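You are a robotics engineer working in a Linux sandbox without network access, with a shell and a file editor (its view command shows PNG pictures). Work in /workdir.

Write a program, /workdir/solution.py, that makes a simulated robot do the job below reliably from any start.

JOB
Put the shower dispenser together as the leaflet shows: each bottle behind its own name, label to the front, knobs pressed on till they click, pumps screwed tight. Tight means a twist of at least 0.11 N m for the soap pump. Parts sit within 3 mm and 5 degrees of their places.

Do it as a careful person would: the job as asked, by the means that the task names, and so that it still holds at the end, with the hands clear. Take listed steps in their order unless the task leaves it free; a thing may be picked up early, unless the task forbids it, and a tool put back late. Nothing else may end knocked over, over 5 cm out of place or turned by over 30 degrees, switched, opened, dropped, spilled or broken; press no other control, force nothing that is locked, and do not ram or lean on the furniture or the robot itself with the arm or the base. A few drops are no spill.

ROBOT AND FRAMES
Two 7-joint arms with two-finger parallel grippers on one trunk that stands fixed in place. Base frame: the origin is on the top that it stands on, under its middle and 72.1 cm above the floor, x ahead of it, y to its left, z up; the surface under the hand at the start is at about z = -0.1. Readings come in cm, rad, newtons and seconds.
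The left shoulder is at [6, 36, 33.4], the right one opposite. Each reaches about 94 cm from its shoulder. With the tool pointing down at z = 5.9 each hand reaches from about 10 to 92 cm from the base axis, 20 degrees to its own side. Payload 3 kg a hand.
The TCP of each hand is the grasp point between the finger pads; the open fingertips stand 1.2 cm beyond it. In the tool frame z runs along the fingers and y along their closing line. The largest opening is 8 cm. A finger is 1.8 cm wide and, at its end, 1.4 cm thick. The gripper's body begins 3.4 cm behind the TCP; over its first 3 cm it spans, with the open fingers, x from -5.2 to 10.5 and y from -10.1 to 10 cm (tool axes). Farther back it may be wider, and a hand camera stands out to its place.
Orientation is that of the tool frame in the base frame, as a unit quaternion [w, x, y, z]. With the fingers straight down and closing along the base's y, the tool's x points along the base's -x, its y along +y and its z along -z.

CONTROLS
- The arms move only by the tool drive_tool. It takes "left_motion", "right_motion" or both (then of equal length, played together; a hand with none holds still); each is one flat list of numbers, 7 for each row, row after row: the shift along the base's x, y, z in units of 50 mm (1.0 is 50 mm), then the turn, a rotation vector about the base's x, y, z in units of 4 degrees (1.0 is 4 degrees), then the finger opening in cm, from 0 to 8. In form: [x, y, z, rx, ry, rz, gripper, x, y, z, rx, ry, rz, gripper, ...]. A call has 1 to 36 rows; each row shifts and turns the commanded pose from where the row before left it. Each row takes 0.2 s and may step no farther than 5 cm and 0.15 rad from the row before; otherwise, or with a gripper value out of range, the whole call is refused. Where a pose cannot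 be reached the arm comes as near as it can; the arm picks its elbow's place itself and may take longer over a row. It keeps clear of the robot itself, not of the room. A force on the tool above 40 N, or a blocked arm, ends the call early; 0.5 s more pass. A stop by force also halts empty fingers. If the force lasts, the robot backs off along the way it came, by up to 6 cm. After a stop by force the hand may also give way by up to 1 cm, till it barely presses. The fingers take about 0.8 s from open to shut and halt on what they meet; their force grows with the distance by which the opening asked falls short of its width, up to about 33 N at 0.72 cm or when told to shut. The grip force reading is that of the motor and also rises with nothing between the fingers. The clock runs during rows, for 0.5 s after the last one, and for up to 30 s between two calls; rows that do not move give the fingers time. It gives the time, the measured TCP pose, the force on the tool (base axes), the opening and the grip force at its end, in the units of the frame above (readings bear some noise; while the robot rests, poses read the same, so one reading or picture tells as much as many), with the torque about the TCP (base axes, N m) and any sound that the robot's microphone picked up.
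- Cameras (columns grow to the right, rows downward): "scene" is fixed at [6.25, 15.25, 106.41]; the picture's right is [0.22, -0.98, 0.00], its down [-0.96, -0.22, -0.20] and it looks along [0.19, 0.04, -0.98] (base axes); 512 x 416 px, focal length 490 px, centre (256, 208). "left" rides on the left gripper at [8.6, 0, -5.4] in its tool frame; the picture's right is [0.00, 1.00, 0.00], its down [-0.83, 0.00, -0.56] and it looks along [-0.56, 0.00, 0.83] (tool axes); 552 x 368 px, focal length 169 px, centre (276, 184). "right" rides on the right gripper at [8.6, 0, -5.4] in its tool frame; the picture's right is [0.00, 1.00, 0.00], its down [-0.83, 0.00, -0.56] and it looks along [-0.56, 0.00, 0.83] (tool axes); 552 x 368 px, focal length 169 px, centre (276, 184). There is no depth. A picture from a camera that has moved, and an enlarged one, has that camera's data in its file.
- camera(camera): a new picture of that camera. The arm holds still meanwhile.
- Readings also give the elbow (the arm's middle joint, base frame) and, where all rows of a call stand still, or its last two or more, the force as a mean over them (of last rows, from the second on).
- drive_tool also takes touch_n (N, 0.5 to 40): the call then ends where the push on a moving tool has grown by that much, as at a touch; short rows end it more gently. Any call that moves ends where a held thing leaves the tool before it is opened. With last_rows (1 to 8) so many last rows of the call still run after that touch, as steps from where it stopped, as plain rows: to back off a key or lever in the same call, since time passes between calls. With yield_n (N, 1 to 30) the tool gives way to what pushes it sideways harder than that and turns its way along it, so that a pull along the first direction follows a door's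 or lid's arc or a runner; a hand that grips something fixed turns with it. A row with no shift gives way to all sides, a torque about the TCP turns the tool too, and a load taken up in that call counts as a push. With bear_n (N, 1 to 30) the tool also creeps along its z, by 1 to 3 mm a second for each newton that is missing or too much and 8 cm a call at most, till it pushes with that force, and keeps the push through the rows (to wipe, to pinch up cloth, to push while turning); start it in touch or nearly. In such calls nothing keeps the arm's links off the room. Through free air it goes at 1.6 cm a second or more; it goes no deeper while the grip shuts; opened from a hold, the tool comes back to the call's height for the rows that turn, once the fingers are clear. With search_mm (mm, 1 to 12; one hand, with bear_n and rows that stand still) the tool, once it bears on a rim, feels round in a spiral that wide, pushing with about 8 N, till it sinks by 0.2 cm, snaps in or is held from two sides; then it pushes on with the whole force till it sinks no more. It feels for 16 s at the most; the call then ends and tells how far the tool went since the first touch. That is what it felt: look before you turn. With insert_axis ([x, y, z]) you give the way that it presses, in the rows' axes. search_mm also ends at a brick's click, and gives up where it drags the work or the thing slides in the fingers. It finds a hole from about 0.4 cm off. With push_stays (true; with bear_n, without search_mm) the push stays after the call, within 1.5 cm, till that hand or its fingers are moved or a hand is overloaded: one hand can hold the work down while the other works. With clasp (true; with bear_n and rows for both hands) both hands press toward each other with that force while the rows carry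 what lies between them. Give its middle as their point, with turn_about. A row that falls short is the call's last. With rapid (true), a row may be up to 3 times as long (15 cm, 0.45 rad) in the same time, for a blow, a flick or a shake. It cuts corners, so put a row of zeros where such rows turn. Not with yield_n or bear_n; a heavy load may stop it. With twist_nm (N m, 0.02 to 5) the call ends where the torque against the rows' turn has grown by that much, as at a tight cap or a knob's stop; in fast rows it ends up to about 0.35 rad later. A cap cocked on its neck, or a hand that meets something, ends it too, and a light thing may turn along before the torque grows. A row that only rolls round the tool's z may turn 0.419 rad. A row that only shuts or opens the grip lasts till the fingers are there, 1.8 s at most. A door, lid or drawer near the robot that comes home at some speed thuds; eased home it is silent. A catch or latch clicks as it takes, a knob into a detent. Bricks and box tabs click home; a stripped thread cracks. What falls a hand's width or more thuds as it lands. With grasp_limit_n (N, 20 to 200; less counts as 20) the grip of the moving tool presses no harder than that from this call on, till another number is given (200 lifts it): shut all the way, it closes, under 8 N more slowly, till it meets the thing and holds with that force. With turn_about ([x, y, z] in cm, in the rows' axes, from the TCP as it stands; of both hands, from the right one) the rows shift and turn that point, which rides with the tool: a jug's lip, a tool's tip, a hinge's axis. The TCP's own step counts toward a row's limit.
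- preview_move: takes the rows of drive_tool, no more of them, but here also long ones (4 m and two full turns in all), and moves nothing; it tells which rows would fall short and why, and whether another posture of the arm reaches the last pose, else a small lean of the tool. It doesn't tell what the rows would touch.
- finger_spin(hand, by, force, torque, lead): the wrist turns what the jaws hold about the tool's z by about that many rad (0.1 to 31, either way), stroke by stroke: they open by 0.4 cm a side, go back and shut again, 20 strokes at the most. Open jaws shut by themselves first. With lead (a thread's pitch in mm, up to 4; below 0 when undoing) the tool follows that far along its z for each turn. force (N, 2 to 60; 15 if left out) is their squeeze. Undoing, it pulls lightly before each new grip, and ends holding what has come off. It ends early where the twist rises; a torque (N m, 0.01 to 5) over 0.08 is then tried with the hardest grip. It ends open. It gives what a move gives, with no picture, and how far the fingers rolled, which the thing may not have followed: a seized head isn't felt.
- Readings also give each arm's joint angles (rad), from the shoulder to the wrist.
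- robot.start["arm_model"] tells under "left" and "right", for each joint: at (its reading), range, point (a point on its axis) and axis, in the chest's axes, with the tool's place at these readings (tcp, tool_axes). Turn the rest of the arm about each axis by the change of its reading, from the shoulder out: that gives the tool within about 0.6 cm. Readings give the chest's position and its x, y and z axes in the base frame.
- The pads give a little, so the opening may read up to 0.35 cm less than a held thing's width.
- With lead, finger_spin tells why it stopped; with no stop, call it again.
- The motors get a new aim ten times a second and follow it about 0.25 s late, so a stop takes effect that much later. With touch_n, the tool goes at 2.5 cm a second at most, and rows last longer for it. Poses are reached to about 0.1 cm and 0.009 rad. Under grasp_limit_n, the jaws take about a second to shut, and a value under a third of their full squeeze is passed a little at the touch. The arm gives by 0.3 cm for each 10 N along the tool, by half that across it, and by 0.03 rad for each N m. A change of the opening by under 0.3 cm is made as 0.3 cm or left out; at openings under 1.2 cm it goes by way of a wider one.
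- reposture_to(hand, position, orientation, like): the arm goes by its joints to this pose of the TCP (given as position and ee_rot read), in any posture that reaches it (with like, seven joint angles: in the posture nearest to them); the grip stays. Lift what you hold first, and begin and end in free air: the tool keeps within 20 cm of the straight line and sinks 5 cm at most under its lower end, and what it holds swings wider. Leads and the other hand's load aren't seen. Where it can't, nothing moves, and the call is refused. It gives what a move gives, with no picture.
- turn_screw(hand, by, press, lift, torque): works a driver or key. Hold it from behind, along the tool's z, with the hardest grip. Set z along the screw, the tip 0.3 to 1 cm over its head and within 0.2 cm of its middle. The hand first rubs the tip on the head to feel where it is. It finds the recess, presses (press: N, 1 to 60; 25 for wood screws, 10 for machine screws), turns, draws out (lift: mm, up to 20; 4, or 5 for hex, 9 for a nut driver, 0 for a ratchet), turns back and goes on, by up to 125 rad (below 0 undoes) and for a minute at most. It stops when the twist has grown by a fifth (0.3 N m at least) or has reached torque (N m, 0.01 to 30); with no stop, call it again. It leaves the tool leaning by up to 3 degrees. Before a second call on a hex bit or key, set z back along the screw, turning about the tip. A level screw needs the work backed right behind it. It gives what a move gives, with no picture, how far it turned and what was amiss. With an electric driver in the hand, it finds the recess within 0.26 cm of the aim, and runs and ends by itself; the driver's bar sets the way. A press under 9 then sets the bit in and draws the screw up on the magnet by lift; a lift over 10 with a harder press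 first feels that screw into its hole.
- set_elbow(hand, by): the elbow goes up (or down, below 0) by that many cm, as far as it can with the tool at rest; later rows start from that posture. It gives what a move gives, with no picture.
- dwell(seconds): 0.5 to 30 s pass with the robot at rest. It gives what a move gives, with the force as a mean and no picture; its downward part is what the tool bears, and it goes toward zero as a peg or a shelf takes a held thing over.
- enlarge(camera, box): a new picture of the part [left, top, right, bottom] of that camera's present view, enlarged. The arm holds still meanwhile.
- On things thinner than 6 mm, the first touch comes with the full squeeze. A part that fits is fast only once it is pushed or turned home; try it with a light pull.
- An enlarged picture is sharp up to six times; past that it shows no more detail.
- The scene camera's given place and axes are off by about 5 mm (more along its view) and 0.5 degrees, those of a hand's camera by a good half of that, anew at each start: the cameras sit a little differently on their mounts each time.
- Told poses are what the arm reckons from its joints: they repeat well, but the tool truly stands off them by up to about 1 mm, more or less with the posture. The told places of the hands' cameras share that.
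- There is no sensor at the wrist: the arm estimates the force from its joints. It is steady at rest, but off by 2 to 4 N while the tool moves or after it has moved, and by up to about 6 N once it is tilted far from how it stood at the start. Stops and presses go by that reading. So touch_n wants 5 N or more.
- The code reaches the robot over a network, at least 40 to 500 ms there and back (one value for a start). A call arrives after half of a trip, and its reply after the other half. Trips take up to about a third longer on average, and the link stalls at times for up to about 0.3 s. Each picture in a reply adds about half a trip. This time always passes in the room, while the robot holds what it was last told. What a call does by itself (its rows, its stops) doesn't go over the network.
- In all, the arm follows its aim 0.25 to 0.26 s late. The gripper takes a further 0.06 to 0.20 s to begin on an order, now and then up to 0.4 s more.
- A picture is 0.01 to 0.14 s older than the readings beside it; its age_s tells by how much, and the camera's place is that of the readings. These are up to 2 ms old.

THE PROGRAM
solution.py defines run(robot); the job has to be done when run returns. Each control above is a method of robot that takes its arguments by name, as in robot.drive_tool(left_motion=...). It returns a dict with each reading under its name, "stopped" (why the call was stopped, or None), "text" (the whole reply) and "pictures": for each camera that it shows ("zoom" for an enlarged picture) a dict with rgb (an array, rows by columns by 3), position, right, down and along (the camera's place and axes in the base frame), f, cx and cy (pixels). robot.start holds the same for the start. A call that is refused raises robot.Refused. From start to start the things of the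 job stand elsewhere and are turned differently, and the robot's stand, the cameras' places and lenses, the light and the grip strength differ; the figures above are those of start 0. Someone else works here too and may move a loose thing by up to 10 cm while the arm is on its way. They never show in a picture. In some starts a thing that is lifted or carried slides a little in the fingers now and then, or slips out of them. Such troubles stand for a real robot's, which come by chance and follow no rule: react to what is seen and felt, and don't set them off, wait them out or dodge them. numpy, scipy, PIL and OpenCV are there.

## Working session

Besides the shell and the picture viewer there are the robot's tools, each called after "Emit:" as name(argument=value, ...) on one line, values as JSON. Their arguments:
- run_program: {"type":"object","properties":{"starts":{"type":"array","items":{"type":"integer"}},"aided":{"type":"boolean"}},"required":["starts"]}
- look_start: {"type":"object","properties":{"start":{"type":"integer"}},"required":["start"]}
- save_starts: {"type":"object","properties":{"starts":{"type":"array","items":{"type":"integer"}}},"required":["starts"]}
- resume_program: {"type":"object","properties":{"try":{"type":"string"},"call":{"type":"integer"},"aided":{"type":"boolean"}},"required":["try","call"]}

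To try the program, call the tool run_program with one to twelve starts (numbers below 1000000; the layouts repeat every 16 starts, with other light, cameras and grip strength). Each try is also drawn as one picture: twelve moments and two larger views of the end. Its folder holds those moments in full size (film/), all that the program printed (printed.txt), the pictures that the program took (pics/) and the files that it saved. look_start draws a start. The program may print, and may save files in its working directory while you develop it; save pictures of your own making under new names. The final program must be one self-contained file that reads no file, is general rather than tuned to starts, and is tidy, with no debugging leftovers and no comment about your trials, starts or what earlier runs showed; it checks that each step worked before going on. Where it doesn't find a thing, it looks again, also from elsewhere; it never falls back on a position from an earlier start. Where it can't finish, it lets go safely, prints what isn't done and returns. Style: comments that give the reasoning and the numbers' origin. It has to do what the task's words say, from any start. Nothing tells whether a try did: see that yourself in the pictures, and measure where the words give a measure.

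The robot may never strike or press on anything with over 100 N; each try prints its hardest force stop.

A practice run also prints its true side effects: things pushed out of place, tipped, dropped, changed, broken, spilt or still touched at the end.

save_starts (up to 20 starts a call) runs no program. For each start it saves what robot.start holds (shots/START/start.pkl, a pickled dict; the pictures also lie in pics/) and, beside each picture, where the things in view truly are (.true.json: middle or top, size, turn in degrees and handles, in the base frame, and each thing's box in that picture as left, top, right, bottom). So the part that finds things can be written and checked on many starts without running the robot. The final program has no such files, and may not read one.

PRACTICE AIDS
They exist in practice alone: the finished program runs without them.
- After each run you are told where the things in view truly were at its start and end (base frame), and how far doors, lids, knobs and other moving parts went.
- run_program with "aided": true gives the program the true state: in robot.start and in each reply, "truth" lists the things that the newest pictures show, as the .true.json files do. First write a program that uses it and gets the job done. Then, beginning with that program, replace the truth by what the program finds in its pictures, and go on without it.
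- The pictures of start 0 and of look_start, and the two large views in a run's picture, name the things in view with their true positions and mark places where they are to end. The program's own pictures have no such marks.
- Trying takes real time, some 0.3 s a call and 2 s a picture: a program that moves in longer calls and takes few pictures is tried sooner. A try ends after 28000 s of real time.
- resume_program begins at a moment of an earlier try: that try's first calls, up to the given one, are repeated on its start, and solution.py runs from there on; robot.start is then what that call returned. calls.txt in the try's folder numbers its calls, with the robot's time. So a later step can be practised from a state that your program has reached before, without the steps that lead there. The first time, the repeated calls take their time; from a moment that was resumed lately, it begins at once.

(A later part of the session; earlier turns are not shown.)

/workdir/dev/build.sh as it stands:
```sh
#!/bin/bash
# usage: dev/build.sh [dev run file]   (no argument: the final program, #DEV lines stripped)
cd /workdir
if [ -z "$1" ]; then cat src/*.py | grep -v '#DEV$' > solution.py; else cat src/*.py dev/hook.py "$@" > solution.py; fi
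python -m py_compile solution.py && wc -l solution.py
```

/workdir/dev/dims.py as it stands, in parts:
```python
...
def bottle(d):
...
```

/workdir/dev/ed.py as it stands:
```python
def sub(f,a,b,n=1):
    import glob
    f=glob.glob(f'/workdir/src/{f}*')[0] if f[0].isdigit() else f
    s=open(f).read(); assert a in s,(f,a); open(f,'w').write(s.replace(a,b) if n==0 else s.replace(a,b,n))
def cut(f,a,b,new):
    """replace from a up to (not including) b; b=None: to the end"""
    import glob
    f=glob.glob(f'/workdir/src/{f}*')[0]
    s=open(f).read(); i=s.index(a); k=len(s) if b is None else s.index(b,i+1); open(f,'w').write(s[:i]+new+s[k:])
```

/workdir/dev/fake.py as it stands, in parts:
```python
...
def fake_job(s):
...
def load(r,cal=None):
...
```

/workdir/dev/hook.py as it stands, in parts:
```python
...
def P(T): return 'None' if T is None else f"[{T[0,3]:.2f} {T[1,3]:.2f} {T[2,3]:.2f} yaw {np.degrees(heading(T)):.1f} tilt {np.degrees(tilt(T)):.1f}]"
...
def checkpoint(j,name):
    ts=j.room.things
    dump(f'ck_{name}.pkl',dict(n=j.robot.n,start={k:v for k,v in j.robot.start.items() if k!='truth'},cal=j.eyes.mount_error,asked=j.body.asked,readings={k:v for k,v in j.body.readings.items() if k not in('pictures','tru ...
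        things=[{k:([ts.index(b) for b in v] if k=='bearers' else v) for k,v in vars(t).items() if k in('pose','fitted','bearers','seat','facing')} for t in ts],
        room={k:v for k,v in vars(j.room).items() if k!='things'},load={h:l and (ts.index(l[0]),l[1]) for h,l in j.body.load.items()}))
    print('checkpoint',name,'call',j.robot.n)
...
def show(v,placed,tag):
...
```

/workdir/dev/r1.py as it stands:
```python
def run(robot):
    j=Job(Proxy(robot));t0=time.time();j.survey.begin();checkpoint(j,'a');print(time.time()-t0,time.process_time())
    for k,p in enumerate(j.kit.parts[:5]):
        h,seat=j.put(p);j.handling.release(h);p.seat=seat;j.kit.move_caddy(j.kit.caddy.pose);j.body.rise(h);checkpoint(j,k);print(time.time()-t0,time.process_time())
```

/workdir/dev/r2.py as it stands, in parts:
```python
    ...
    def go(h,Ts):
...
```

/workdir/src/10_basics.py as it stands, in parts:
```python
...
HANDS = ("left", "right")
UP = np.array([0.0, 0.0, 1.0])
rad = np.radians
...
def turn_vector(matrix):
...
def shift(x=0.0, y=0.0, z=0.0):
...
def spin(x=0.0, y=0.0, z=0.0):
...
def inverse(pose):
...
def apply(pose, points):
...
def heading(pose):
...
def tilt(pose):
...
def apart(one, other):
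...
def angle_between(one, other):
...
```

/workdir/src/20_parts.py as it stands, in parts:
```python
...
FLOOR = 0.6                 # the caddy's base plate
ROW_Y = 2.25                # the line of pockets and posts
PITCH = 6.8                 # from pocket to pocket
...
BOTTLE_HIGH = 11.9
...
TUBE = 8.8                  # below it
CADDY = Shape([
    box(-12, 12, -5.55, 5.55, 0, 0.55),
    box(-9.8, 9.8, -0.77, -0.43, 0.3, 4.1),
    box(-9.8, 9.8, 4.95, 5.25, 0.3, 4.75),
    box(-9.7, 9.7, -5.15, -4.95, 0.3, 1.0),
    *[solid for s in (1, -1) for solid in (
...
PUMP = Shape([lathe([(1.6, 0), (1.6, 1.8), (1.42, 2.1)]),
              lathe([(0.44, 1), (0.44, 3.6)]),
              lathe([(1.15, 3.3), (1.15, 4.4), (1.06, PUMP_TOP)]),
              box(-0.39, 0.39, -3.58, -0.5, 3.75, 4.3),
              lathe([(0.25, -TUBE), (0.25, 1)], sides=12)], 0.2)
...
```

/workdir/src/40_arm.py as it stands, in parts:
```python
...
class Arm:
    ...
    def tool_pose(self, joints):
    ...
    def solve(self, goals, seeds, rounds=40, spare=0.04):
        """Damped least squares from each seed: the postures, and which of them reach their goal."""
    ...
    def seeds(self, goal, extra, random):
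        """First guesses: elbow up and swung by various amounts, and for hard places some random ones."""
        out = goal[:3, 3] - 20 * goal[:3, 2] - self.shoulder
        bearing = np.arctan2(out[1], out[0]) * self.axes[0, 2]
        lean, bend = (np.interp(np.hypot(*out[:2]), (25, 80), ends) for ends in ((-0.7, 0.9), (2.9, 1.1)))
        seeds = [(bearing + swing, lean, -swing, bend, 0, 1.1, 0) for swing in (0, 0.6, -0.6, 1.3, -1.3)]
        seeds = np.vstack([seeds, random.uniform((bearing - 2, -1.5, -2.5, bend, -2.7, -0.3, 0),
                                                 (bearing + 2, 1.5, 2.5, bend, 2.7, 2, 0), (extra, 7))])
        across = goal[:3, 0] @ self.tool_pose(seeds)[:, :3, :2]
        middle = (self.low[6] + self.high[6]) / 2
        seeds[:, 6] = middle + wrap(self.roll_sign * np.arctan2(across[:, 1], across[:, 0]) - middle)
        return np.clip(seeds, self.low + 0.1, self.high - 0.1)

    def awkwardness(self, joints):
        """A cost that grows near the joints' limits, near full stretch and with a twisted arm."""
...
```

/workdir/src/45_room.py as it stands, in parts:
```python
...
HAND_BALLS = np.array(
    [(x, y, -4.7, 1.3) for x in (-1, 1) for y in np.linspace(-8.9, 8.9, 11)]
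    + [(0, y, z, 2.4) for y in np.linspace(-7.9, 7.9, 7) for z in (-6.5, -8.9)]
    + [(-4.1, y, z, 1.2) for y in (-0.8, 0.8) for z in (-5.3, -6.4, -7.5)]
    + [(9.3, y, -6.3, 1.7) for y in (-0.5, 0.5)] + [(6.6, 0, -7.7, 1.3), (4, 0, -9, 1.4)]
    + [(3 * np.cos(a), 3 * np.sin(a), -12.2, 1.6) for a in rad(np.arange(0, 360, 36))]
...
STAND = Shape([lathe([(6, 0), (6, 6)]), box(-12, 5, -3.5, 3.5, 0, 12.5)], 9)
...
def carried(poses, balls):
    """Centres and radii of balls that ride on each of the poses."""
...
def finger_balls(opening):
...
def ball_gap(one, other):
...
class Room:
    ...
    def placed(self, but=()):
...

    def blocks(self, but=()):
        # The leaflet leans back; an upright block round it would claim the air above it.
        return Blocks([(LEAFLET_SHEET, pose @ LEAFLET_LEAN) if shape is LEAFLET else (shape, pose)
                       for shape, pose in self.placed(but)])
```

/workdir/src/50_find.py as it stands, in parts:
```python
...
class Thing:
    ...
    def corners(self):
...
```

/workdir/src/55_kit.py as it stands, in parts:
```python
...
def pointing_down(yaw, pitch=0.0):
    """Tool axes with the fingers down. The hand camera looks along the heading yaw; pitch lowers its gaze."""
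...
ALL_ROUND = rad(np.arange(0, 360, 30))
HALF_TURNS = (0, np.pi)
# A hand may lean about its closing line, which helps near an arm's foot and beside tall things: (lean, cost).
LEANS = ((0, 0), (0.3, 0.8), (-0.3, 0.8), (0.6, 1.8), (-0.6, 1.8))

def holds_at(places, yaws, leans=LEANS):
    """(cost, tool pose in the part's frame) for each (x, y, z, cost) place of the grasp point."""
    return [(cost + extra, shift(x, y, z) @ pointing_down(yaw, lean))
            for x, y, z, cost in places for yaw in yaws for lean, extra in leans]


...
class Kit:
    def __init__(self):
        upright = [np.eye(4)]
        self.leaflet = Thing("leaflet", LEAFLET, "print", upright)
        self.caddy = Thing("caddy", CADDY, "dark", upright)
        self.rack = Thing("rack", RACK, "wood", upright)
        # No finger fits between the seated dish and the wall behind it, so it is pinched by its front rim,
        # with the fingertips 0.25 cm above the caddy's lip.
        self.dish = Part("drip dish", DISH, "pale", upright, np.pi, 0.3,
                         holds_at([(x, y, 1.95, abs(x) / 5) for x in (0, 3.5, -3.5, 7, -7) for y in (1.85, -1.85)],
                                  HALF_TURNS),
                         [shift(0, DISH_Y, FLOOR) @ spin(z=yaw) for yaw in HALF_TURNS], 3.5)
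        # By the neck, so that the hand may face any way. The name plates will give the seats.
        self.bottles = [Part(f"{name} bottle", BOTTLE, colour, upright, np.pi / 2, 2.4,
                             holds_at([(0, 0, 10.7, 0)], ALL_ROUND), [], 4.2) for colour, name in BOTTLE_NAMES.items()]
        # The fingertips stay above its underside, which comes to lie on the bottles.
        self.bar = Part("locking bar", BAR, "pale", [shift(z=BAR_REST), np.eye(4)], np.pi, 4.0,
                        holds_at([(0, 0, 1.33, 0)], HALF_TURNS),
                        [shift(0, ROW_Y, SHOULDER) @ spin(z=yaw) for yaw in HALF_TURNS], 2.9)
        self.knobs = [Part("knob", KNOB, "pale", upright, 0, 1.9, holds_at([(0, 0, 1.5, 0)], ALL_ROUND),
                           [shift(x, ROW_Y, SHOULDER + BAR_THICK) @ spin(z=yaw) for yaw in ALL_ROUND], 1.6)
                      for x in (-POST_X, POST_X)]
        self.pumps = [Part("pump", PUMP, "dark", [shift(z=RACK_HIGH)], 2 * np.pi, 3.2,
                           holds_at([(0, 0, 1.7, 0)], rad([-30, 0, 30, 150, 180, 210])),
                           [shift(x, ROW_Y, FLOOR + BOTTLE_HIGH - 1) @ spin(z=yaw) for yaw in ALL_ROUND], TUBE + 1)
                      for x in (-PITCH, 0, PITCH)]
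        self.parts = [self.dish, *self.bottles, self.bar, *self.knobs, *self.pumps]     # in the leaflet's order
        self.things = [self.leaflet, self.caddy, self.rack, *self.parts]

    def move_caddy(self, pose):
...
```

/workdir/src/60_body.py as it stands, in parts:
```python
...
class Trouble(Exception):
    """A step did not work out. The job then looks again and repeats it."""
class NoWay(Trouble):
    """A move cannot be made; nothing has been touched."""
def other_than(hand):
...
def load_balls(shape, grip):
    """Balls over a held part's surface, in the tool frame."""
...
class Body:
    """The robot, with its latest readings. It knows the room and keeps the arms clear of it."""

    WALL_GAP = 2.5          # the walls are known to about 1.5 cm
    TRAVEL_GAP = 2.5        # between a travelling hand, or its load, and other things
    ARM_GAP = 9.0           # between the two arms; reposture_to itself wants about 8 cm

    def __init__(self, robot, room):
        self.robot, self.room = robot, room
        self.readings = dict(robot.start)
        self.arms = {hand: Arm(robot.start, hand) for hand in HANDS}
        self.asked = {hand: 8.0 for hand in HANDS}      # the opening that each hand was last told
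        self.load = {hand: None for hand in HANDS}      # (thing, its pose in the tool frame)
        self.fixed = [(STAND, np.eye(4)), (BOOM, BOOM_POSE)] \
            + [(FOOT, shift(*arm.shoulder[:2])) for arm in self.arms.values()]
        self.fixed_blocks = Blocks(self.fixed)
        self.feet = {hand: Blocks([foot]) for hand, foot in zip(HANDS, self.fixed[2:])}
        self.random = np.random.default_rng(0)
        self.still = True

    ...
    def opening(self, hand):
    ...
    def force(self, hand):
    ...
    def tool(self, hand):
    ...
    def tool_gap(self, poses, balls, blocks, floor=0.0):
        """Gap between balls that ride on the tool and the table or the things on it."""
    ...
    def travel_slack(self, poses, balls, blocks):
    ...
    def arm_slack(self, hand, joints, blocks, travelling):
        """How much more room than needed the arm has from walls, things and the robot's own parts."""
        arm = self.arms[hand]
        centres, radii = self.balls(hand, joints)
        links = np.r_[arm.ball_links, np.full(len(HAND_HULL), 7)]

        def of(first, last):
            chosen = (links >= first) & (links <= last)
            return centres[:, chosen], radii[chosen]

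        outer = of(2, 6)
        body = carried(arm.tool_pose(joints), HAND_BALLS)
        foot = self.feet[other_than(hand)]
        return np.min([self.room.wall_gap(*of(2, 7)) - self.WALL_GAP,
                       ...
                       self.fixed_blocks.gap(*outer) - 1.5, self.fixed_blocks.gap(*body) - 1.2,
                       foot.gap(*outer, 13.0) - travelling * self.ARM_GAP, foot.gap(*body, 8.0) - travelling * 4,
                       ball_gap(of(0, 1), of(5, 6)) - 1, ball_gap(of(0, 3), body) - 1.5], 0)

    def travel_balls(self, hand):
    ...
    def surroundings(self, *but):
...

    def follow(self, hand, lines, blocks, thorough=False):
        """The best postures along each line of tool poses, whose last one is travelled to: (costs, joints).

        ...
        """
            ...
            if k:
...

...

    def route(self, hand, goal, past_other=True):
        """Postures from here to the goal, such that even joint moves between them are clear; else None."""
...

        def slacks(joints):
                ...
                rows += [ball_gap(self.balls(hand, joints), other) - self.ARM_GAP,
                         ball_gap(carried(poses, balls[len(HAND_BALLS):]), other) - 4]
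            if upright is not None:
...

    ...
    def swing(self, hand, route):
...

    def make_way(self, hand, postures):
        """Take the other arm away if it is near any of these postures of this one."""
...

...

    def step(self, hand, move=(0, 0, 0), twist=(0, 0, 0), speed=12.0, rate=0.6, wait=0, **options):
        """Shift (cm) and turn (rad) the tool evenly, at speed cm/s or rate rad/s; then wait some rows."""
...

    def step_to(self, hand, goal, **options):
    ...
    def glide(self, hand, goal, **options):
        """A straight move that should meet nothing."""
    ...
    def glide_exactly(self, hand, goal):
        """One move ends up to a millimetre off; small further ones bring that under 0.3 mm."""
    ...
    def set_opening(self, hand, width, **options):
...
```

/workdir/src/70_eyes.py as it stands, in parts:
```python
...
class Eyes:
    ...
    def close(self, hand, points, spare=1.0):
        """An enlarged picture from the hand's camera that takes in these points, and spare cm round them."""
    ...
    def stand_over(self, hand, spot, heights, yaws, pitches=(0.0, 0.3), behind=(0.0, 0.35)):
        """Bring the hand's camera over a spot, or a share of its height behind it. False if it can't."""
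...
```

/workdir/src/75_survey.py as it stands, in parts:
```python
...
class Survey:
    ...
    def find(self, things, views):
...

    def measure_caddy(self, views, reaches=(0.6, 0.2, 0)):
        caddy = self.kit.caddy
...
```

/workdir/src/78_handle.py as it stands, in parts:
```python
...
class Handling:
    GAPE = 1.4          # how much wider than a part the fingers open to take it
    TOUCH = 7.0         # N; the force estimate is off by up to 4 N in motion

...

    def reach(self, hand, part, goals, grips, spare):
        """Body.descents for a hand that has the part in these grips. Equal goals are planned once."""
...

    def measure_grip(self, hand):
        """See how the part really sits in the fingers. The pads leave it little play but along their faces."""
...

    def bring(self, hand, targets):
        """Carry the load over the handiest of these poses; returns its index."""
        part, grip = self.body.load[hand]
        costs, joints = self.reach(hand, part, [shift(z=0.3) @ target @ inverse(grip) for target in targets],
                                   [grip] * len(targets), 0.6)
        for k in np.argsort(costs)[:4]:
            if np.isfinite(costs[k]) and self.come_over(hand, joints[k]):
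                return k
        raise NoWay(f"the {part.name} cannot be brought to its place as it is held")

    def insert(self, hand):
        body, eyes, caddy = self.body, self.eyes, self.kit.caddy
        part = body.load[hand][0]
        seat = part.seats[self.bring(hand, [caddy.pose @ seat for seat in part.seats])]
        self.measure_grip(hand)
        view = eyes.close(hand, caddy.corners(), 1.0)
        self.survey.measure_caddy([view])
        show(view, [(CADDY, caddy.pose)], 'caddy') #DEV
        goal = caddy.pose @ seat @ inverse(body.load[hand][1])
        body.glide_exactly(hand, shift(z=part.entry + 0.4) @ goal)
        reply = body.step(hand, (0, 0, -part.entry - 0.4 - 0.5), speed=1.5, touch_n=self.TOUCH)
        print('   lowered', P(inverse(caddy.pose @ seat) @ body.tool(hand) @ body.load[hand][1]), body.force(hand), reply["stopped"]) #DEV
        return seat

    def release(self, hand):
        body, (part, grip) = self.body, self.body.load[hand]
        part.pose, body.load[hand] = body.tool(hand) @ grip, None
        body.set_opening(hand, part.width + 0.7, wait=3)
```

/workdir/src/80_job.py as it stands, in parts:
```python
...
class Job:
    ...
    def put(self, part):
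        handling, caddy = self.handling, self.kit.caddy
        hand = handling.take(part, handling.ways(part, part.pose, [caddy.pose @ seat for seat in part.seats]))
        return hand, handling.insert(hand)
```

```bash
cd /workdir
python - <<'EOF'
import sys;sys.path.insert(0,'dev')
from ed import *
sub('60',"    ARM_GAP = 9.0           # between the two arms; reposture_to itself wants about 8 cm\n","    ARM_GAP = 9.0           # between the two arms: reposture_to wants about 8 cm ...\n    NEAR_GAP = 4.5          # ... and drive_tool about 4\n")
sub('60',"foot.gap(*outer, 13.0) - travelling * self.ARM_GAP, foot.gap(*body, 8.0) - travelling * 4,","foot.gap(*outer, 13.0) - (self.ARM_GAP + 1 if travelling else self.NEAR_GAP),\n                       foot.gap(*body, 8.0) - travelling * self.NEAR_GAP,")
sub('60',"other) - 4]","other) - self.NEAR_GAP]")
cut('60',"    def follow(self","    def route(self",'''    def strain(self, hand, joints, slack):
        return self.arms[hand].awkwardness(joints) + 0.25 * np.maximum(3 - slack, 0) ** 2

    def follow(self, hand, lines, blocks, travelling=True):
        """The best postures along each line of tool poses: (costs, joints). No way costs infinity."""
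        arm, lines = self.arms[hand], np.array(lines)
        costs, chosen = np.full(len(lines), np.inf), np.zeros(lines.shape[:2] + (7,))
        if not len(lines):
            return costs, chosen
        seeds = [np.vstack([self.joints(hand), arm.seeds(line[0], 0 if travelling else 10, self.random)])
                 for line in lines]
        owner = np.repeat(np.arange(len(lines)), len(seeds[0]))
        path, cost = np.vstack(seeds)[:, None], np.zeros(len(owner))
        for k in range(lines.shape[1]):
            joints, good = arm.solve(lines[owner, k], path[:, -1])
            if k:
                good &= np.abs(joints - path[:, -1])[:, :6].max(1) < 0.7
            if not good.any():
                return costs, chosen
            slack = np.full(len(good), -1.0)
            slack[good] = self.arm_slack(hand, joints[good], blocks, travelling)
            cost = np.maximum(cost, self.strain(hand, joints, slack))
            good = slack > 0
            path, cost, owner = np.hstack([path, joints[:, None]])[good], cost[good], owner[good]
            if not good.any():
                return costs, chosen
        cost += 0.1 * np.abs(path[:, -1] - self.joints(hand)).max(1)
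        for k in np.argsort(-cost):
            costs[owner[k]], chosen[owner[k]] = cost[k], path[k, 1:]
        return costs, chosen

    def dips(self, hand, goals, height, opening, blocks):
        """Like follow, for going straight up by height from each tool pose among the things."""
        costs, chosen = np.full(len(goals), np.inf), np.zeros((len(goals), 2, 7))
        ups = np.linspace(0, height, 2 + int(height / 2))
        poses = np.array([shift(z=up) @ goal for goal in goals for up in ups])
        body, fingers = (self.tool_gap(poses, balls, blocks).reshape(len(goals), -1).min(1)
                         for balls in (HAND_BALLS, finger_balls(opening)))
        free = (body > 0.5) & (fingers > 0)
        costs[free], chosen[free] = self.follow(hand, poses.reshape(len(goals), -1, 4, 4)[free][:, [0, -1]], blocks, False)
        return costs + np.maximum(1.8 - body, 0), chosen

    def way_out(self, hand, joints, balls, blocks, load, load_blocks):
        """Postures, joined by straight tool moves, from one among the things to one fit for travel; or None."""
        arm, ways, count = self.arms[hand], [(0.0, [joints])], 150
        both = np.vstack([balls, load])

        def gaps(poses):
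            return np.minimum(self.tool_gap(poses, balls, blocks), self.tool_gap(poses, load, load_blocks))

        least = min(0.8, gaps(arm.tool_pose(joints))[0] - 0.1)
        # Straight up if that is roomy; else random legs, each round going on from the best ends so far.
        for tries in (1, count, count, count):
            parents = self.random.integers(len(ways), size=tries)
            now, cost = np.array([ways[k][1][-1] for k in parents]), np.array([ways[k][0] for k in parents])
            starts = arm.tool_pose(now)
            wild = self.random.uniform(0, 1, (tries, 1)) * (np.arange(tries)[:, None] > 0)
            moves, twists = wild * self.random.normal(0, 8, (tries, 3)), wild * self.random.normal(0, 0.3, (tries, 3))
            centres, radii = carried(starts, both)
            short = self.room.level + self.room.cruise + self.TRAVEL_GAP - (centres[..., 2] - radii).min(1)
            moves[:, 2] = (np.maximum(short, 0) + 2.5) * np.where(np.arange(tries) % 3 == 2, 1 - wild[:, 0], 1 + wild[:, 0] / 4)
            cost += 0.03 * np.linalg.norm(moves, axis=1) + 0.5 * np.linalg.norm(twists, axis=1)
            alive = np.arange(tries)
            for share in np.linspace(0.1, 1, 10):
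                poses = starts[alive]
                poses[:, :3, :3] = Rotation.from_rotvec(share * twists[alive]).as_matrix() @ poses[:, :3, :3]
                poses[:, :3, 3] += share * moves[alive]
                moved, good = arm.solve(poses, now[alive], rounds=12)
                slack, gap = self.arm_slack(hand, moved, blocks, False), gaps(poses)
                good &= (np.abs(moved - now[alive]).max(1) < 0.3) & (slack > 0) & (gap > least)
                now[alive] = moved
                cost[alive] += 0.1 * (self.strain(hand, moved, slack) + 2 * np.maximum(2 - gap, 0))
                alive = alive[good]
                if not len(alive):
                    break
            else:
                slack = np.minimum(self.arm_slack(hand, now[alive], blocks, True),
                                   self.travel_slack(arm.tool_pose(now[alive]), both, blocks))
                if slack.max() > 0:
                    k = min(alive[slack > 0], key=lambda k: cost[k] + 0.5 * arm.awkwardness(now[k]))
                    return ways[parents[k]][1] + [now[k]]
                best = alive[np.argsort(cost[alive] - 0.3 * slack)[:8]]
                ways = ways[:1] + [(cost[k], ways[parents[k]][1] + [now[k]]) for k in best]
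        return None

    def can_glide(self, hand, poses):
        """Ask the robot itself whether it can go through these poses, since its own limits are what counts."""
        rows = []
        for here, there in zip([self.tool(hand), *poses], poses):
            leg = np.r_[(there[:3, 3] - here[:3, 3]) / 5, np.degrees(turn_vector(there[:3, :3] @ here[:3, :3].T)) / 4]
            rows += [*(leg / 4).tolist(), self.asked[hand]] * 4
        text = self.robot.preview_move(**{f"{hand}_motion": rows})["text"]
        if "fall short" in text: print('   preview', text[:260]) #DEV
        return "fall short" not in text

''')
cut('60',"    def make_way(self","    def step(self",'''    def make_way(self, hand, passing, working):
        """Take the other arm away if it is near postures that this one will travel through or work in."""
        idle = other_than(hand)
        centres, radii = self.balls(hand, np.array([*passing, *working]))
        margins = np.array([self.ARM_GAP] * len(passing) + [self.NEAR_GAP] * len(working))
        swept = centres.reshape(1, -1, 3), (margins[:, None] + radii).ravel()
        now = ball_gap(self.balls(idle), swept)[0]
        if now > 2:
            return
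        foot = shift(*self.arms[idle].shoulder[:2])
        spots = [[foot @ spin(z=bearing) @ shift(out, 0, high) @ pointing_down(0)]
                 for bearing in rad(np.arange(-100, 101, 20)) for out in (32, 42, 52) for high in (34, 48)]
        costs, joints = self.follow(idle, spots, self.surroundings())
        gaps = np.array([ball_gap(self.balls(idle, posture), swept)[0] for posture in joints[:, 0]])
        costs = np.where(gaps > now + 0.5, costs - 0.3 * np.minimum(gaps, 16) - 2 * np.minimum(gaps, 2), np.inf)
        for k in np.argsort(costs)[:6]:
            route = np.isfinite(costs[k]) and self.route(idle, joints[k, 0])
            if route:
                self.swing(idle, route)
                return

    def travel(self, hand, goal, then=()):
        """Go through free air to a posture. then: postures that will follow, which need room too."""
        for either in HANDS:
            self.rise(either)
        route = self.route(hand, goal, past_other=False)
        if route:
            legs = zip([self.joints(hand)] + route, route)
            self.make_way(hand, [joints for leg in legs for joints in np.linspace(*leg, 10)], then)
            route = self.route(hand, goal)
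        if not route:
            raise NoWay(f"no clear way for the {hand} arm")
        self.swing(hand, route)

    def descend(self, hand, poses):
        """Go in among the things, slowly enough to stop at a touch, and remember the way back."""
        for pose in poses:
            self.trail[hand].append(self.tool(hand))
            self.glide(hand, pose, touch_n=12.0)
        self.trail[hand].append(self.tool(hand))

    def rise(self, hand):
        """Go back the way the hand came, then straight up until hand and load are fit for travel."""
        trail = self.trail[hand]
        if trail and trail[-1][2, 3] > self.tool(hand)[2, 3] + 0.2:
            self.step(hand, UP * (trail[-1][2, 3] - self.tool(hand)[2, 3]), speed=5.0)
        while trail:
            pose = trail.pop()
            if apart(pose, self.tool(hand)) > 0.5 or angle_between(pose, self.tool(hand)) > 0.05:
                self.step_to(hand, pose)
        arm, here, joints = self.arms[hand], self.tool(hand), [self.joints(hand)]
        poses = np.array([shift(z=up) @ here for up in range(25)])
        slack = self.travel_slack(poses, self.travel_balls(hand), self.surroundings())
        if slack[0] >= -0.5:
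            return
        top = 0
        for up in range(1, int(np.argmax(slack >= min(0, slack.max() - 0.1))) + 1):
            joints, good = arm.solve(poses[up], joints, spare=0.01)
            if not good[0]:
                break
            top = up
        if top:
            self.step_to(hand, poses[top])

''')
sub('60',"        self.fixed = [(STAND","        self.trail = {hand: [] for hand in HANDS}       # tool poses that lead back to travelling height\n        self.fixed = [(STAND")
sub('40',"for swing in (0, 0.6, -0.6, 1.3, -1.3)]\n","for swing in (0, 0.6, -0.6, 1.3, -1.3)]\n        seeds += [(bearing + 0.3 * side, 0.3, 0, 2.8, 2 * side, 0.1, 0) for side in (1, -1) if extra]\n")
sub('55',"LEANS = ((0, 0), (0.3, 0.8), (-0.3, 0.8), (0.6, 1.8), (-0.6, 1.8))","LEANS = (0, 0.3, -0.3, 0.6, -0.6)\nFINE_LEANS = (*LEANS, 0.15, -0.15, 0.45, -0.45, 0.8, -0.8)")
sub('55',": (lean, cost).",".")
sub('55','''[(cost + extra, shift(x, y, z) @ pointing_down(yaw, lean))
            for x, y, z, cost in places for yaw in yaws for lean, extra in leans]''','''[(cost + 3 * abs(lean), shift(x, y, z) @ pointing_down(yaw, lean))
            for x, y, z, cost in places for yaw in yaws for lean in leans]''')
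sub('55',"                                  HALF_TURNS),","                                  HALF_TURNS, FINE_LEANS),")
sub('55',"holds_at([(0, 0, 1.5, 0)], ALL_ROUND)","\n                           holds_at([(0, 0, 1.5, 0)], rad(np.arange(0, 360, 10)), FINE_LEANS)")
sub('55',"1.9, \n","1.9,\n")
cut('78',"    def reach(self","    def measure_grip",'''    def clear_of(self, part, pose, tool):
        """How far the hand has to go straight up to be off the part, or the part out of what it stands in."""
        fingers = apply(pose, part.shape.corners)[:, 2].max() - tool[2, 3] + 1.9
        caddy, rack = self.kit.caddy.pose, self.kit.rack.pose
        if min(apart(pose, caddy @ seat) for seat in part.seats) < 4:
            return max(fingers, part.entry + 0.6)
        if part.shape is PUMP and tilt(pose) < 0.5:
            return TUBE + 0.8
        return fingers

    def dips(self, hand, part, poses, holds, spare):
        """Body.dips for each pose of the part and hold on it. Equal tool poses are planned once."""
        goals = np.array(poses) @ np.array(holds)
        keys = np.round(goals[:, :3].reshape(len(goals), -1), 2) + 0.0
        _, first, back = np.unique(keys, axis=0, return_index=True, return_inverse=True)
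        costs, joints = self.body.dips(hand, goals[first], self.clear_of(part, poses[0], goals[0]),
                                       part.width + spare, self.body.surroundings(part))
        return costs[back.ravel()], joints[back.ravel()]

    def ways(self, part, targets):
        """(cost, hand, hold, postures) for taking the part so that it can go to a target, best first."""
        found = []
        for hand in HANDS:
            holds = [hold for _, hold in part.holds]
            costs, joints = self.dips(hand, part, [part.pose], holds, self.GAPE)
            usable = np.flatnonzero(np.isfinite(costs))
            if len(usable):
                ends = self.dips(hand, part, targets * len(usable), [holds[k] for k in usable for _ in targets], self.LOOSE)[0]
                found += [(part.holds[k][0] + costs[k] + end, hand, holds[k], joints[k])
                          for k, end in zip(usable, ends.reshape(len(usable), -1).min(1)) if np.isfinite(end)]
        return sorted(found, key=lambda way: way[0])

    def way_in(self, hand, part, pose, hold, joints, spare):
        """Postures from travelling height down to the hold on the part, or None."""
        body = self.body
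        others = self.room.placed([part])
        balls = np.vstack([HAND_BALLS, finger_balls(part.width + spare)])
        way = body.way_out(hand, joints[1], balls, self.room.blocks([part], [(part.shape, pose)]),
                           load_balls(part.shape, inverse(hold)), body.surroundings(part))
        return way and [*way[::-1], joints[0]]

    def come_near(self, hand, way):
        """Travel to the start of a way in. Its tool poses from there, or None if the robot won't go it."""
        if way is None:
            return None
        try:
            self.body.travel(hand, way[0], [joints for leg in zip(way, way[1:]) for joints in np.linspace(*leg, 3)])
        except NoWay as reason:
            print('   no way', reason) #DEV
            return None
        poses = list(self.body.arms[hand].tool_pose(way))
        return poses[1:] if self.body.can_glide(hand, poses[1:] + poses[-2::-1]) else None

    def take(self, part, ways):
        """Grip and lift the part in the first of these ways that the robot can go. Returns the hand."""
        body, eyes = self.body, self.eyes
        for cost, hand, hold, joints in ways[:8]:
            print('take', part.name, hand, round(cost, 2), P(hold), joints[0]) #DEV
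            poses = self.come_near(hand, self.way_in(hand, part, part.pose, hold, joints, self.GAPE))
            if poses:
                break
        else:
            raise NoWay(f"the {part.name} is out of reach")
        body.set_opening(hand, part.width + self.GAPE)
        planned = part.pose
        body.descend(hand, poses[:-1])
        print('   legs', len(poses), 'drift', body.joints(hand) - joints[1]) #DEV
        view = eyes.close(hand, part.corners(), 2.0)
        self.survey.find([part], [view])
        show(view, [(part.shape, planned if part.pose is None else part.pose)], 'pick') #DEV
        if part.pose is None or apart(part.pose, planned) > 1.2 or angle_between(part.pose, planned) > 0.25:
            raise Trouble(f"the {part.name} is not where it was")
        body.glide_exactly(hand, shift(z=apart(*poses[-2:])) @ part.pose @ hold)
        body.glide(hand, part.pose @ hold, speed=2.5, touch_n=self.TOUCH)
        grip = inverse(body.tool(hand)) @ part.pose
        body.set_opening(hand, 0, wait=3)
        print('   width', body.opening(hand)) #DEV
        if not -0.5 < body.opening(hand) - part.width < 0.3:
            raise Trouble(f"the fingers did not close on the {part.name}")
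        body.load[hand], part.seat = (part, grip), None
        body.rise(hand)
        self.measure_grip(hand)
        return hand

''')
sub('78',"        others = self.room.placed([part])\n","")
sub('78',"caddy, rack = self.kit.caddy.pose, self.kit.rack.pose","caddy = self.kit.caddy.pose")
sub('78',"    TOUCH = 7.0 ","    LOOSE = 0.7         # ... and to let it go\n    TOUCH = 7.0 ")
cut('78',"    def bring(self","    def release(self",'''    def bring(self, hand, targets):
        """Carry the load to just over the handiest of these poses; returns its index."""
        part, grip = self.body.load[hand]
        raised = [shift(z=0.2) @ target for target in targets]
        costs, joints = self.dips(hand, part, raised, [inverse(grip)], self.LOOSE)
        for k in np.argsort(costs)[:min(5, np.isfinite(costs).sum())]:
            poses = self.come_near(hand, self.way_in(hand, part, raised[k], inverse(grip), joints[k], self.LOOSE))
            if poses:
                self.body.descend(hand, poses[:-1])
                print('   legs', len(poses), 'drift', self.body.joints(hand) - joints[k, 1], joints[k, 1]) #DEV
                return k
        raise NoWay(f"the {part.name} cannot be brought to its place as it is held")

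    def insert(self, hand):
        body, eyes, caddy = self.body, self.eyes, self.kit.caddy
        part = body.load[hand][0]
        seat = part.seats[self.bring(hand, [caddy.pose @ seat for seat in part.seats])]
        self.measure_grip(hand)
        view = eyes.close(hand, caddy.corners(), 1.0)
        self.survey.measure_caddy([view])
        show(view, [(CADDY, caddy.pose)], 'caddy') #DEV
        goal = caddy.pose @ seat @ inverse(body.load[hand][1])
        body.glide_exactly(hand, shift(z=part.entry + 0.4) @ goal)
        reply = body.step(hand, (0, 0, -part.entry - 0.4 - 0.5), speed=1.5, touch_n=self.TOUCH)
        print('   lowered', P(inverse(caddy.pose @ seat) @ body.tool(hand) @ body.load[hand][1]), body.force(hand), reply["stopped"]) #DEV
        return seat

''')
sub('78',"part.width + 0.7","part.width + self.LOOSE")
sub('45',"def blocks(self, but=()):","def blocks(self, but=(), extra=()):")
sub('45',"for shape, pose in self.placed(but)])","for shape, pose in [*self.placed(but), *extra]])")
EOF
cat > dev/t3.py <<'EOF'
from fake import *
for s in map(int,sys.argv[1:]):
    j=fake_job(s);b=j.body;t0=time.time();out=[];k=j.kit;H=j.handling;j.room.cruise=BOTTLE_HIGH
    for i,t in enumerate(k.bottles): t.seats=[shift((i-1)*PITCH,ROW_Y,FLOOR)]
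    for t in k.parts:
        if t.pose is not None:
            w=H.ways(t,[k.caddy.pose@x for x in t.seats]);r='---'
            for n,(c,h,g,q) in enumerate(w[:8]):
                way=H.way_in(h,t,t.pose,g,q,H.GAPE)
                if way: r=f"#{n} {h[0]}{c:.1f}/{180-np.degrees(tilt(g)):.0f}/{len(way)-2}";break
            out.append(f"{t.name[:2]} {len(w)} "+r)
        t.seat=t.seats[0];k.move_caddy(k.caddy.pose)
    print(s,' | '.join(out).replace('#0 ',''),round(time.time()-t0,1))
EOF
export OMP_NUM_THREADS=1; python dev/t3.py $(seq 0 7) > tmp/a.txt & python dev/t3.py $(seq 8 15) > tmp/b.txt; wait; cat tmp/a.txt tmp/b.txt
```

```text
0 dr 104 r1.2/0/1 | sh 50 l1.3/17/1 | co 37 l4.2/34/1 | bo 47 l2.1/34/1 | lo 6 l0.5/0/1 | kn 583 l0.6/0/1 | kn 24 r1.8/17/1 | pu 38 l0.3/0/1 | pu 44 r0.1/0/1 | pu 57 r0.1/0/1 10.5
1 dr 160 r0.8/0/1 | sh 35 l3.0/34/1 | co 55 l1.2/0/1 | bo 52 l2.3/34/1 | lo 6 l0.7/0/1 | kn 6 r5.7/46/1 | kn 167 r0.4/0/1 | pu 38 r0.1/0/1 | pu 44 r0.2/0/1 | pu 56 l0.2/0/1 8.3
2 dr 115 l1.6/0/1 | sh 104 r0.2/0/1 | co 97 r0.2/0/1 | bo 83 l0.1/0/1 | lo 12 r0.3/0/1 | kn 35 l2.6/17/1 | kn 23 r1.8/17/1 | pu 23 r0.1/0/1 | pu 22 r0.1/0/1 | pu 29 r0.2/0/1 7.8
3 dr 77 r4.0/17/1 | sh 106 l0.1/0/1 | co 105 r0.4/0/1 | bo 86 l0.2/0/1 | lo 12 l0.3/0/1 | kn 55 r1.4/0/2 | kn 57 r1.1/0/1 | pu 20 r0.2/0/1 | pu 22 r0.3/0/1 | pu 29 r0.7/0/1 8.3
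4 dr 49 r5.3/0/2 | sh 110 r0.2/0/1 | co 99 r0.2/0/1 | bo 97 l0.1/0/1 | lo 12 r0.3/0/1 | kn 290 l0.4/0/1 | kn 46 r2.6/0/2 | pu 29 r0.7/0/1 | pu 24 r0.6/0/1 | pu 29 r0.3/0/1 10.7
5 dr 43 r6.7/0/2 | sh 82 l0.3/0/1 | co 104 l1.4/17/1 | bo 84 l0.2/0/1 | lo 0 --- | kn 0 --- | kn 0 --- | pu 29 r2.0/17/1 | pu 22 r2.3/17/1 | pu 29 r1.7/17/1 6.6
6 dr 59 l2.5/9/1 | sh 90 r0.2/0/1 | co 110 r0.2/0/1 | bo 102 l0.4/0/1 | lo 12 r0.2/0/1 | kn 10 l2.2/17/1 | kn 29 l2.2/17/1 | pu 34 r0.7/0/1 | pu 31 r0.6/0/1 | pu 29 r0.9/0/1 7.7
7 dr 29 r6.7/9/3 | sh 106 r0.9/0/1 | co 81 r1.5/17/1 | bo 75 l0.1/0/1 | lo 12 l0.3/0/1 | kn 9 r5.9/17/3 | kn 66 r4.7/17/2 | pu 22 r2.2/17/1 | pu 22 r2.4/17/1 | pu 29 r2.0/17/1 8.4
8 dr 67 l2.2/0/2 | sh 93 r0.3/0/1 | co 110 r0.2/0/1 | bo 98 l0.1/0/1 | lo 12 r0.3/0/1 | kn 103 l1.1/9/1 | kn 57 r1.7/0/2 | pu 33 r0.5/0/1 | pu 25 r0.3/0/1 | pu 29 r0.2/0/1 9.5
9 dr 112 l2.1/9/1 | sh 32 r2.2/17/1 | co 12 r3.3/0/1 | bo 33 l1.1/0/1 | lo 10 r1.7/0/1 | kn 0 --- | kn 144 r1.4/0/1 | pu 42 l0.1/0/1 | pu 39 l0.2/0/1 | pu 40 r1.2/17/1 7.9
10 dr 9 r7.3/0/2 | sh 108 r0.2/0/1 | co 110 r0.2/0/1 | bo 97 l0.1/0/1 | lo 12 l0.2/0/1 | kn 34 l1.8/17/1 | kn 35 r3.6/0/2 | pu 30 l1.2/17/1 | pu 24 r1.1/0/1 | pu 29 r0.5/0/1 7.3
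11 dr 26 l3.0/0/1 | sh 108 l0.2/0/1 | co 106 l0.2/0/1 | bo 101 l0.2/0/1 | lo 12 l0.3/0/1 | kn 256 l0.7/9/1 | kn 252 r2.6/17/1 | pu 31 r0.5/0/1 | pu 22 r0.5/0/1 | pu 29 r1.1/0/1 11.2
12 dr 22 l3.1/0/1 | sh 108 r0.3/0/1 | co 109 r0.3/0/1 | bo 104 r0.5/0/1 | lo 12 r0.3/0/1 | kn 278 l0.1/0/1 | kn 269 r3.2/34/1 | pu 32 r0.3/0/1 | pu 25 r0.2/0/1 | pu 29 r0.5/0/1 11.5
13 dr 56 r5.8/17/2 | sh 108 l0.5/0/1 | co 93 r1.3/17/1 | bo 92 l0.1/0/1 | lo 12 l0.3/0/1 | kn 35 l1.3/9/1 | kn 155 l1.0/9/1 | pu 29 r0.8/0/1 | pu 22 r1.2/0/1 | pu 29 r1.5/17/1 9.9
14 dr 75 l3.6/9/1 | sh 58 r1.2/17/1 | co 105 r1.2/17/1 | bo 58 l0.4/0/1 | lo 12 l0.3/0/1 | kn 44 l1.1/9/1 | kn 40 r3.1/9/1 | pu 31 r0.7/0/1 | pu 25 r1.3/0/1 | pu 29 r1.4/17/1 8.3
15 dr 72 l3.7/9/1 | sh 50 l0.6/0/1 | co 107 r0.2/0/1 | bo 90 l0.1/0/1 | lo 12 l0.2/0/1 | kn 69 r1.2/0/1 | kn 20 r2.2/17/1 | pu 27 r0.1/0/1 | pu 22 r0.2/0/1 | pu 29 r0.2/0/1 6.8
```

```bash
cd /workdir && cat > dev/t5.py <<'EOF'
from fake import *
for s,n in ((9,0),(1,0),(5,0),(6,0),(7,0)):
    j=fake_job(s);b=j.body;k=j.kit
    for i,t in enumerate(k.bottles): t.seats=[shift((i-1)*PITCH,ROW_Y,FLOOR)]
    for t in k.parts[:5]: t.seat=t.seats[0]
    k.move_caddy(k.caddy.pose);t=k.knobs[n];bl=b.surroundings(*k.knobs)
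    print(s,P(t.pose),P(inverse(k.rack.pose)@t.pose),P(inverse(k.caddy.pose)@t.pose))
    for name,ex in (('plain',[np.eye(4)]),('x',[shift(x) for x in (-.45,.45)]),('y',[shift(y=y) for y in (-2.3,2.3)]),('roll',[spin(x=y) for y in (-.15,.15)])):
        G=np.array([t.pose@g@e for _,g in t.holds for e in ex]);g=b.tool_gap(G,np.vstack([HAND_BALLS,[0,0,-15.2,4.6]]),bl);g2=np.minimum(g,b.tool_gap(shift(z=2.4)@G,HAND_BALLS,bl))
        print('  ',name,g.max().round(2),g2.max().round(2),(g2>.5).sum(),(-G[g2.argmax(),:2,2]).round(2))
EOF
python dev/t5.py
```

```text
9 [42.90 -26.80 -0.40 yaw -42.0 tilt 0.0] [-5.30 -7.18 0.00 yaw 5.0 tilt 0.0] [19.77 5.14 0.00 yaw 11.0 tilt 0.0]
   plain 1.3 0.28 0 [-0.38 -0.61]
   x 1.23 0.68 4 [-0.38 -0.61]
   y 1.43 1.05 12 [-0.38 -0.61]
   roll 1.3 0.66 4 [-0.29 -0.66]
1 [34.80 7.30 -0.10 yaw -99.0 tilt 0.0] [-11.14 -4.59 0.00 yaw -8.0 tilt 0.0] [14.86 -9.13 0.00 yaw -31.0 tilt 0.0]
   plain 1.05 1.05 8 [-0.71  0.11]
   x 1.37 1.37 15 [-0.72 -0.01]
   y 2.36 1.93 31 [-0.56 -0.01]
   roll 1.5 1.5 12 [-0.58  0.04]
5 [31.00 -39.00 -0.10 yaw -97.0 tilt 0.0] [-12.31 -4.98 0.00 yaw -4.0 tilt 0.0] [17.18 -3.57 0.00 yaw -23.0 tilt 0.0]
   plain 1.85 1.39 7 [-0.56 -0.03]
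   x 1.64 1.37 15 [-0.7  -0.16]
   y 1.43 1.33 18 [-0.55 -0.13]
   roll 1.2 0.93 13 [-0.72 -0.06]
6 [34.00 -33.80 -0.70 yaw -70.0 tilt 0.0] [-8.50 -6.93 0.00 yaw 20.0 tilt 0.0] [19.68 2.27 0.00 yaw 35.0 tilt 0.0]
   plain 1.43 1.43 6 [-0.43 -0.08]
   x 1.73 1.23 10 [-0.43 -0.08]
   y 1.96 1.68 24 [-0.28 -0.1 ]
   roll 1.46 1.39 15 [-0.33  0.04]
7 [28.10 -43.20 -0.20 yaw -92.0 tilt 0.0] [-7.28 -7.56 0.00 yaw -0.0 tilt 0.0] [18.97 -2.79 0.00 yaw 6.0 tilt 0.0]
   plain 1.99 1.43 10 [-0.43  0.09]
   x 2.44 1.65 27 [-0.3   0.01]
   y 2.57 2.25 45 [-0.28 -0.09]
   roll 2.13 1.51 29 [-0.32  0.05]
```

```bash
cd /workdir && python - <<'EOF'
import sys;sys.path.insert(0,'dev')
from ed import *
sub('80',"handling.ways(part, part.pose, [","handling.ways(part, [")
sub('55',"holds_at([(0, 0, 1.33, 0)], HALF_TURNS)","holds_at([(x, 0, 1.33, abs(x) / 2) for x in (0, 1.5, -1.5, 5.3, -5.3)], HALF_TURNS, FINE_LEANS)")
sub('75',"    def measure_caddy(",'''    def look_from_sides(self, thing, done):
        """Take oblique pictures of a thing, going round from the robot's side, until done(views)."""
        eyes, views = self.eyes, []
        hands = sorted(HANDS, key=lambda hand: abs(np.linalg.norm(thing.middle - self.body.arms[hand].shoulder) - 55))
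        for side in (0, 90, -90, 180):
            yaws = heading(self.room.table) + rad(side + np.array([0, 25, -25]))
            for hand in hands:
                if eyes.stand_over(hand, thing.middle, (23, 30), yaws, (-0.2, 0.1), (0.45, 0.7)):
                    views.append(eyes.close(hand, thing.corners(), 2.0))
                    if done(views):
                        return True
                    break
        return False

    def find_label(self, bottle):
        def seen(views):
            self.find([bottle], views)
            return bottle.facing or bottle.pose is None

        if not bottle.facing and not (self.look_from_sides(bottle, seen) and bottle.facing):
            raise Trouble(f"the label of the {bottle.name} was not seen")

    def measure_caddy(''')
sub('80',"        hand = handling.take(","        self.survey.find_label(part)\n        hand = handling.take(")
EOF
sed -i "s/if k in('pose','fitted',/if k in('pose','seats','fitted',/" dev/hook.py
dev/build.sh dev/r1.py
```

```text
1753 solution.py
```

Emit:
run_program(starts=[2], aided=true)

```text
start 2: the program ran to its end; ended at 329 s after 192 calls; force stops 0; side effects: none; picture: runs/018_start2/film.png
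truly, at the start (base frame, cm): dispenser caddy middle [40.7, -19.9, 5.7], turned -82.0 degrees; drip dish middle [29.3, -40.5, 0.4], turned -75.0 degrees; shampoo bottle middle [23.4, 5.8, 5.6], turned -66.0 degrees; conditioner bottle middle [26.1, 17.1, 5.6], turned -66.0 degrees; body wash bottle middle [15.9, -12.8, 5.6], turned -105.0 degrees; locking bar middle [39.6, 8.2, 1.0], turned -84.0 degrees; lock knob middle [38.3, -38.4, 0.7], turned -95.0 degrees; lock knob middle [39.3, -51.8, 0.7], turned -117.0 degrees; soap pump middle [44.9, -41.6, 6.9], turned -84.0 degrees; soap pump middle [45.7, -48.5, 6.9], turned -84.0 degrees; soap pump middle [46.4, -55.5, 6.9], turned -84.0 degrees; leaflet middle [59.2, -25.0, 12.9], turned -84.0 degrees
truly, at the end (base frame, cm): dispenser caddy middle [40.7, -19.9, 5.7], turned -82.0 degrees; drip dish middle [37.9, -20.3, 1.2], turned -81.0 degrees; shampoo bottle middle [41.9, -12.8, 6.4], turned -82.0 degrees; conditioner bottle middle [43.0, -19.5, 6.4], turned -81.0 degrees; body wash bottle middle [44.0, -26.2, 6.4], turned -81.0 degrees; locking bar middle [42.9, -19.8, 12.8], turned -82.0 degrees; lock knob middle [38.3, -38.4, 0.7], turned -95.0 degrees; lock knob middle [39.3, -51.8, 0.7], turned -117.0 degrees; soap pump middle [44.9, -41.6, 6.9], turned -84.0 degrees; soap pump middle [45.7, -48.5, 6.9], turned -84.0 degrees; soap pump middle [46.4, -55.5, 6.9], turned -84.0 degrees; leaflet middle [59.2, -25.0, 12.9], turned -84.0 degrees
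21224
take conditioner bottle right 0.1 [0.00 0.00 10.70 yaw -90.0 tilt 180.0] [ 1.21  0.41  0.    2.16 -0.    0.57  0.81]
   legs 2 drift [-0.03 -0.    0.03  0.   -0.02 -0.    0.01]
find conditioner bottle 0.72 [26.06 17.02 -0.18 yaw 23.5 tilt 0.0]
   label conditioner bottle [0. 0. 0. 0.] [1803.    0.    0.    0.]
   width 2.22
   grip [ 0.01 -0.09  0.02] [-0.22  0.02 -0.17] 0.84
   legs 2 drift [-0.02 -0.    0.02  0.    0.   -0.   -0.  ] [ 0.42 -0.11  0.    2.71 -0.    0.53  0.27]
   grip [ 0.01  0.01 -0.01] [-0.08  0.02  0.11] 0.84
   caddy [-0.02 -0.04 0.04 yaw -0.1 tilt 0.0] 0.7
   lowered [-0.06 -0.02 0.12 yaw 0.5 tilt 0.4] [ 1.2  0.1 -0.1] stopped in row 17 (right hand): the force on the tool changed by as much as was asked; the commanded pose now lies on the row's line, as far along as the tool got
checkpoint 2 call 132
228.91478443145752 24.94367979
take body wash bottle left 0.19 [0.00 0.00 10.70 yaw -120.0 tilt 180.0] [ 1.37  0.27 -0.    2.41 -0.    0.47  0.57]
   legs 2 drift [-0.18  0.    0.18  0.   -0.06  0.    0.05]
find body wash bottle 0.71 [15.86 -12.75 -0.23 yaw 74.9 tilt 0.0]
   label body wash bottle [0. 0. 0. 0.] [1243.    0.    0.    0.]
   width 2.38
   grip [-0.09  0.01  0.07] [-0.13 -0.02 -0.45] 0.81
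   legs 2 drift [-0.    0.    0.01 -0.01 -0.    0.01  0.01] [1.02 0.74 0.   1.41 0.   0.99 0.64]
   grip [-0.08  0.01  0.02] [-0.17  0.57 -0.42] 0.83
   caddy [-0.07 0.09 0.01 yaw -0.1 tilt 0.0] 0.66
   lowered [-0.00 0.07 0.03 yaw 0.1 tilt 0.0] [-0.9  0.5 -0.2] stopped in row 17 (left hand): the force on the tool changed by as much as was asked; the commanded pose now lies on the row's line, as far along as the tool got
checkpoint 3 call 164
280.653933763504 26.757301059
take locking bar left 0.25 [0.00 0.00 1.33 yaw -0.0 tilt 180.0] [ 0.66  0.41  0.02  2.56 -0.05  0.17 -0.73]
   legs 2 drift [-0.01 -0.    0.01 -0.   -0.01  0.01  0.01]
find locking bar 0.68 [39.62 8.17 0.68 yaw 96.3 tilt 0.0]
   width 3.96
   grip [-0.01  0.01  0.03] [-0.22  0.34 -0.01] 0.82
   legs 2 drift [-0.02 -0.    0.02  0.   -0.01 -0.01  0.01] [ 0.98  0.57  0.    1.75  0.01  0.81 -0.44]
   grip [0.02 0.03 0.02] [-0.2   0.12  0.13] 0.83
   caddy [0.29 -0.10 0.00 yaw -0.6 tilt 0.0] 0.45
   lowered [-0.01 -0.00 2.89 yaw -0.0 tilt 0.5] [ 0.1 -0.3 -1.2] stopped in row 4 (left hand): the force on the tool changed by as much as was asked; the commanded pose now lies on the row's line, as far along as the tool got
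checkpoint 4 call 192
319.2131299972534 28.304749752
```

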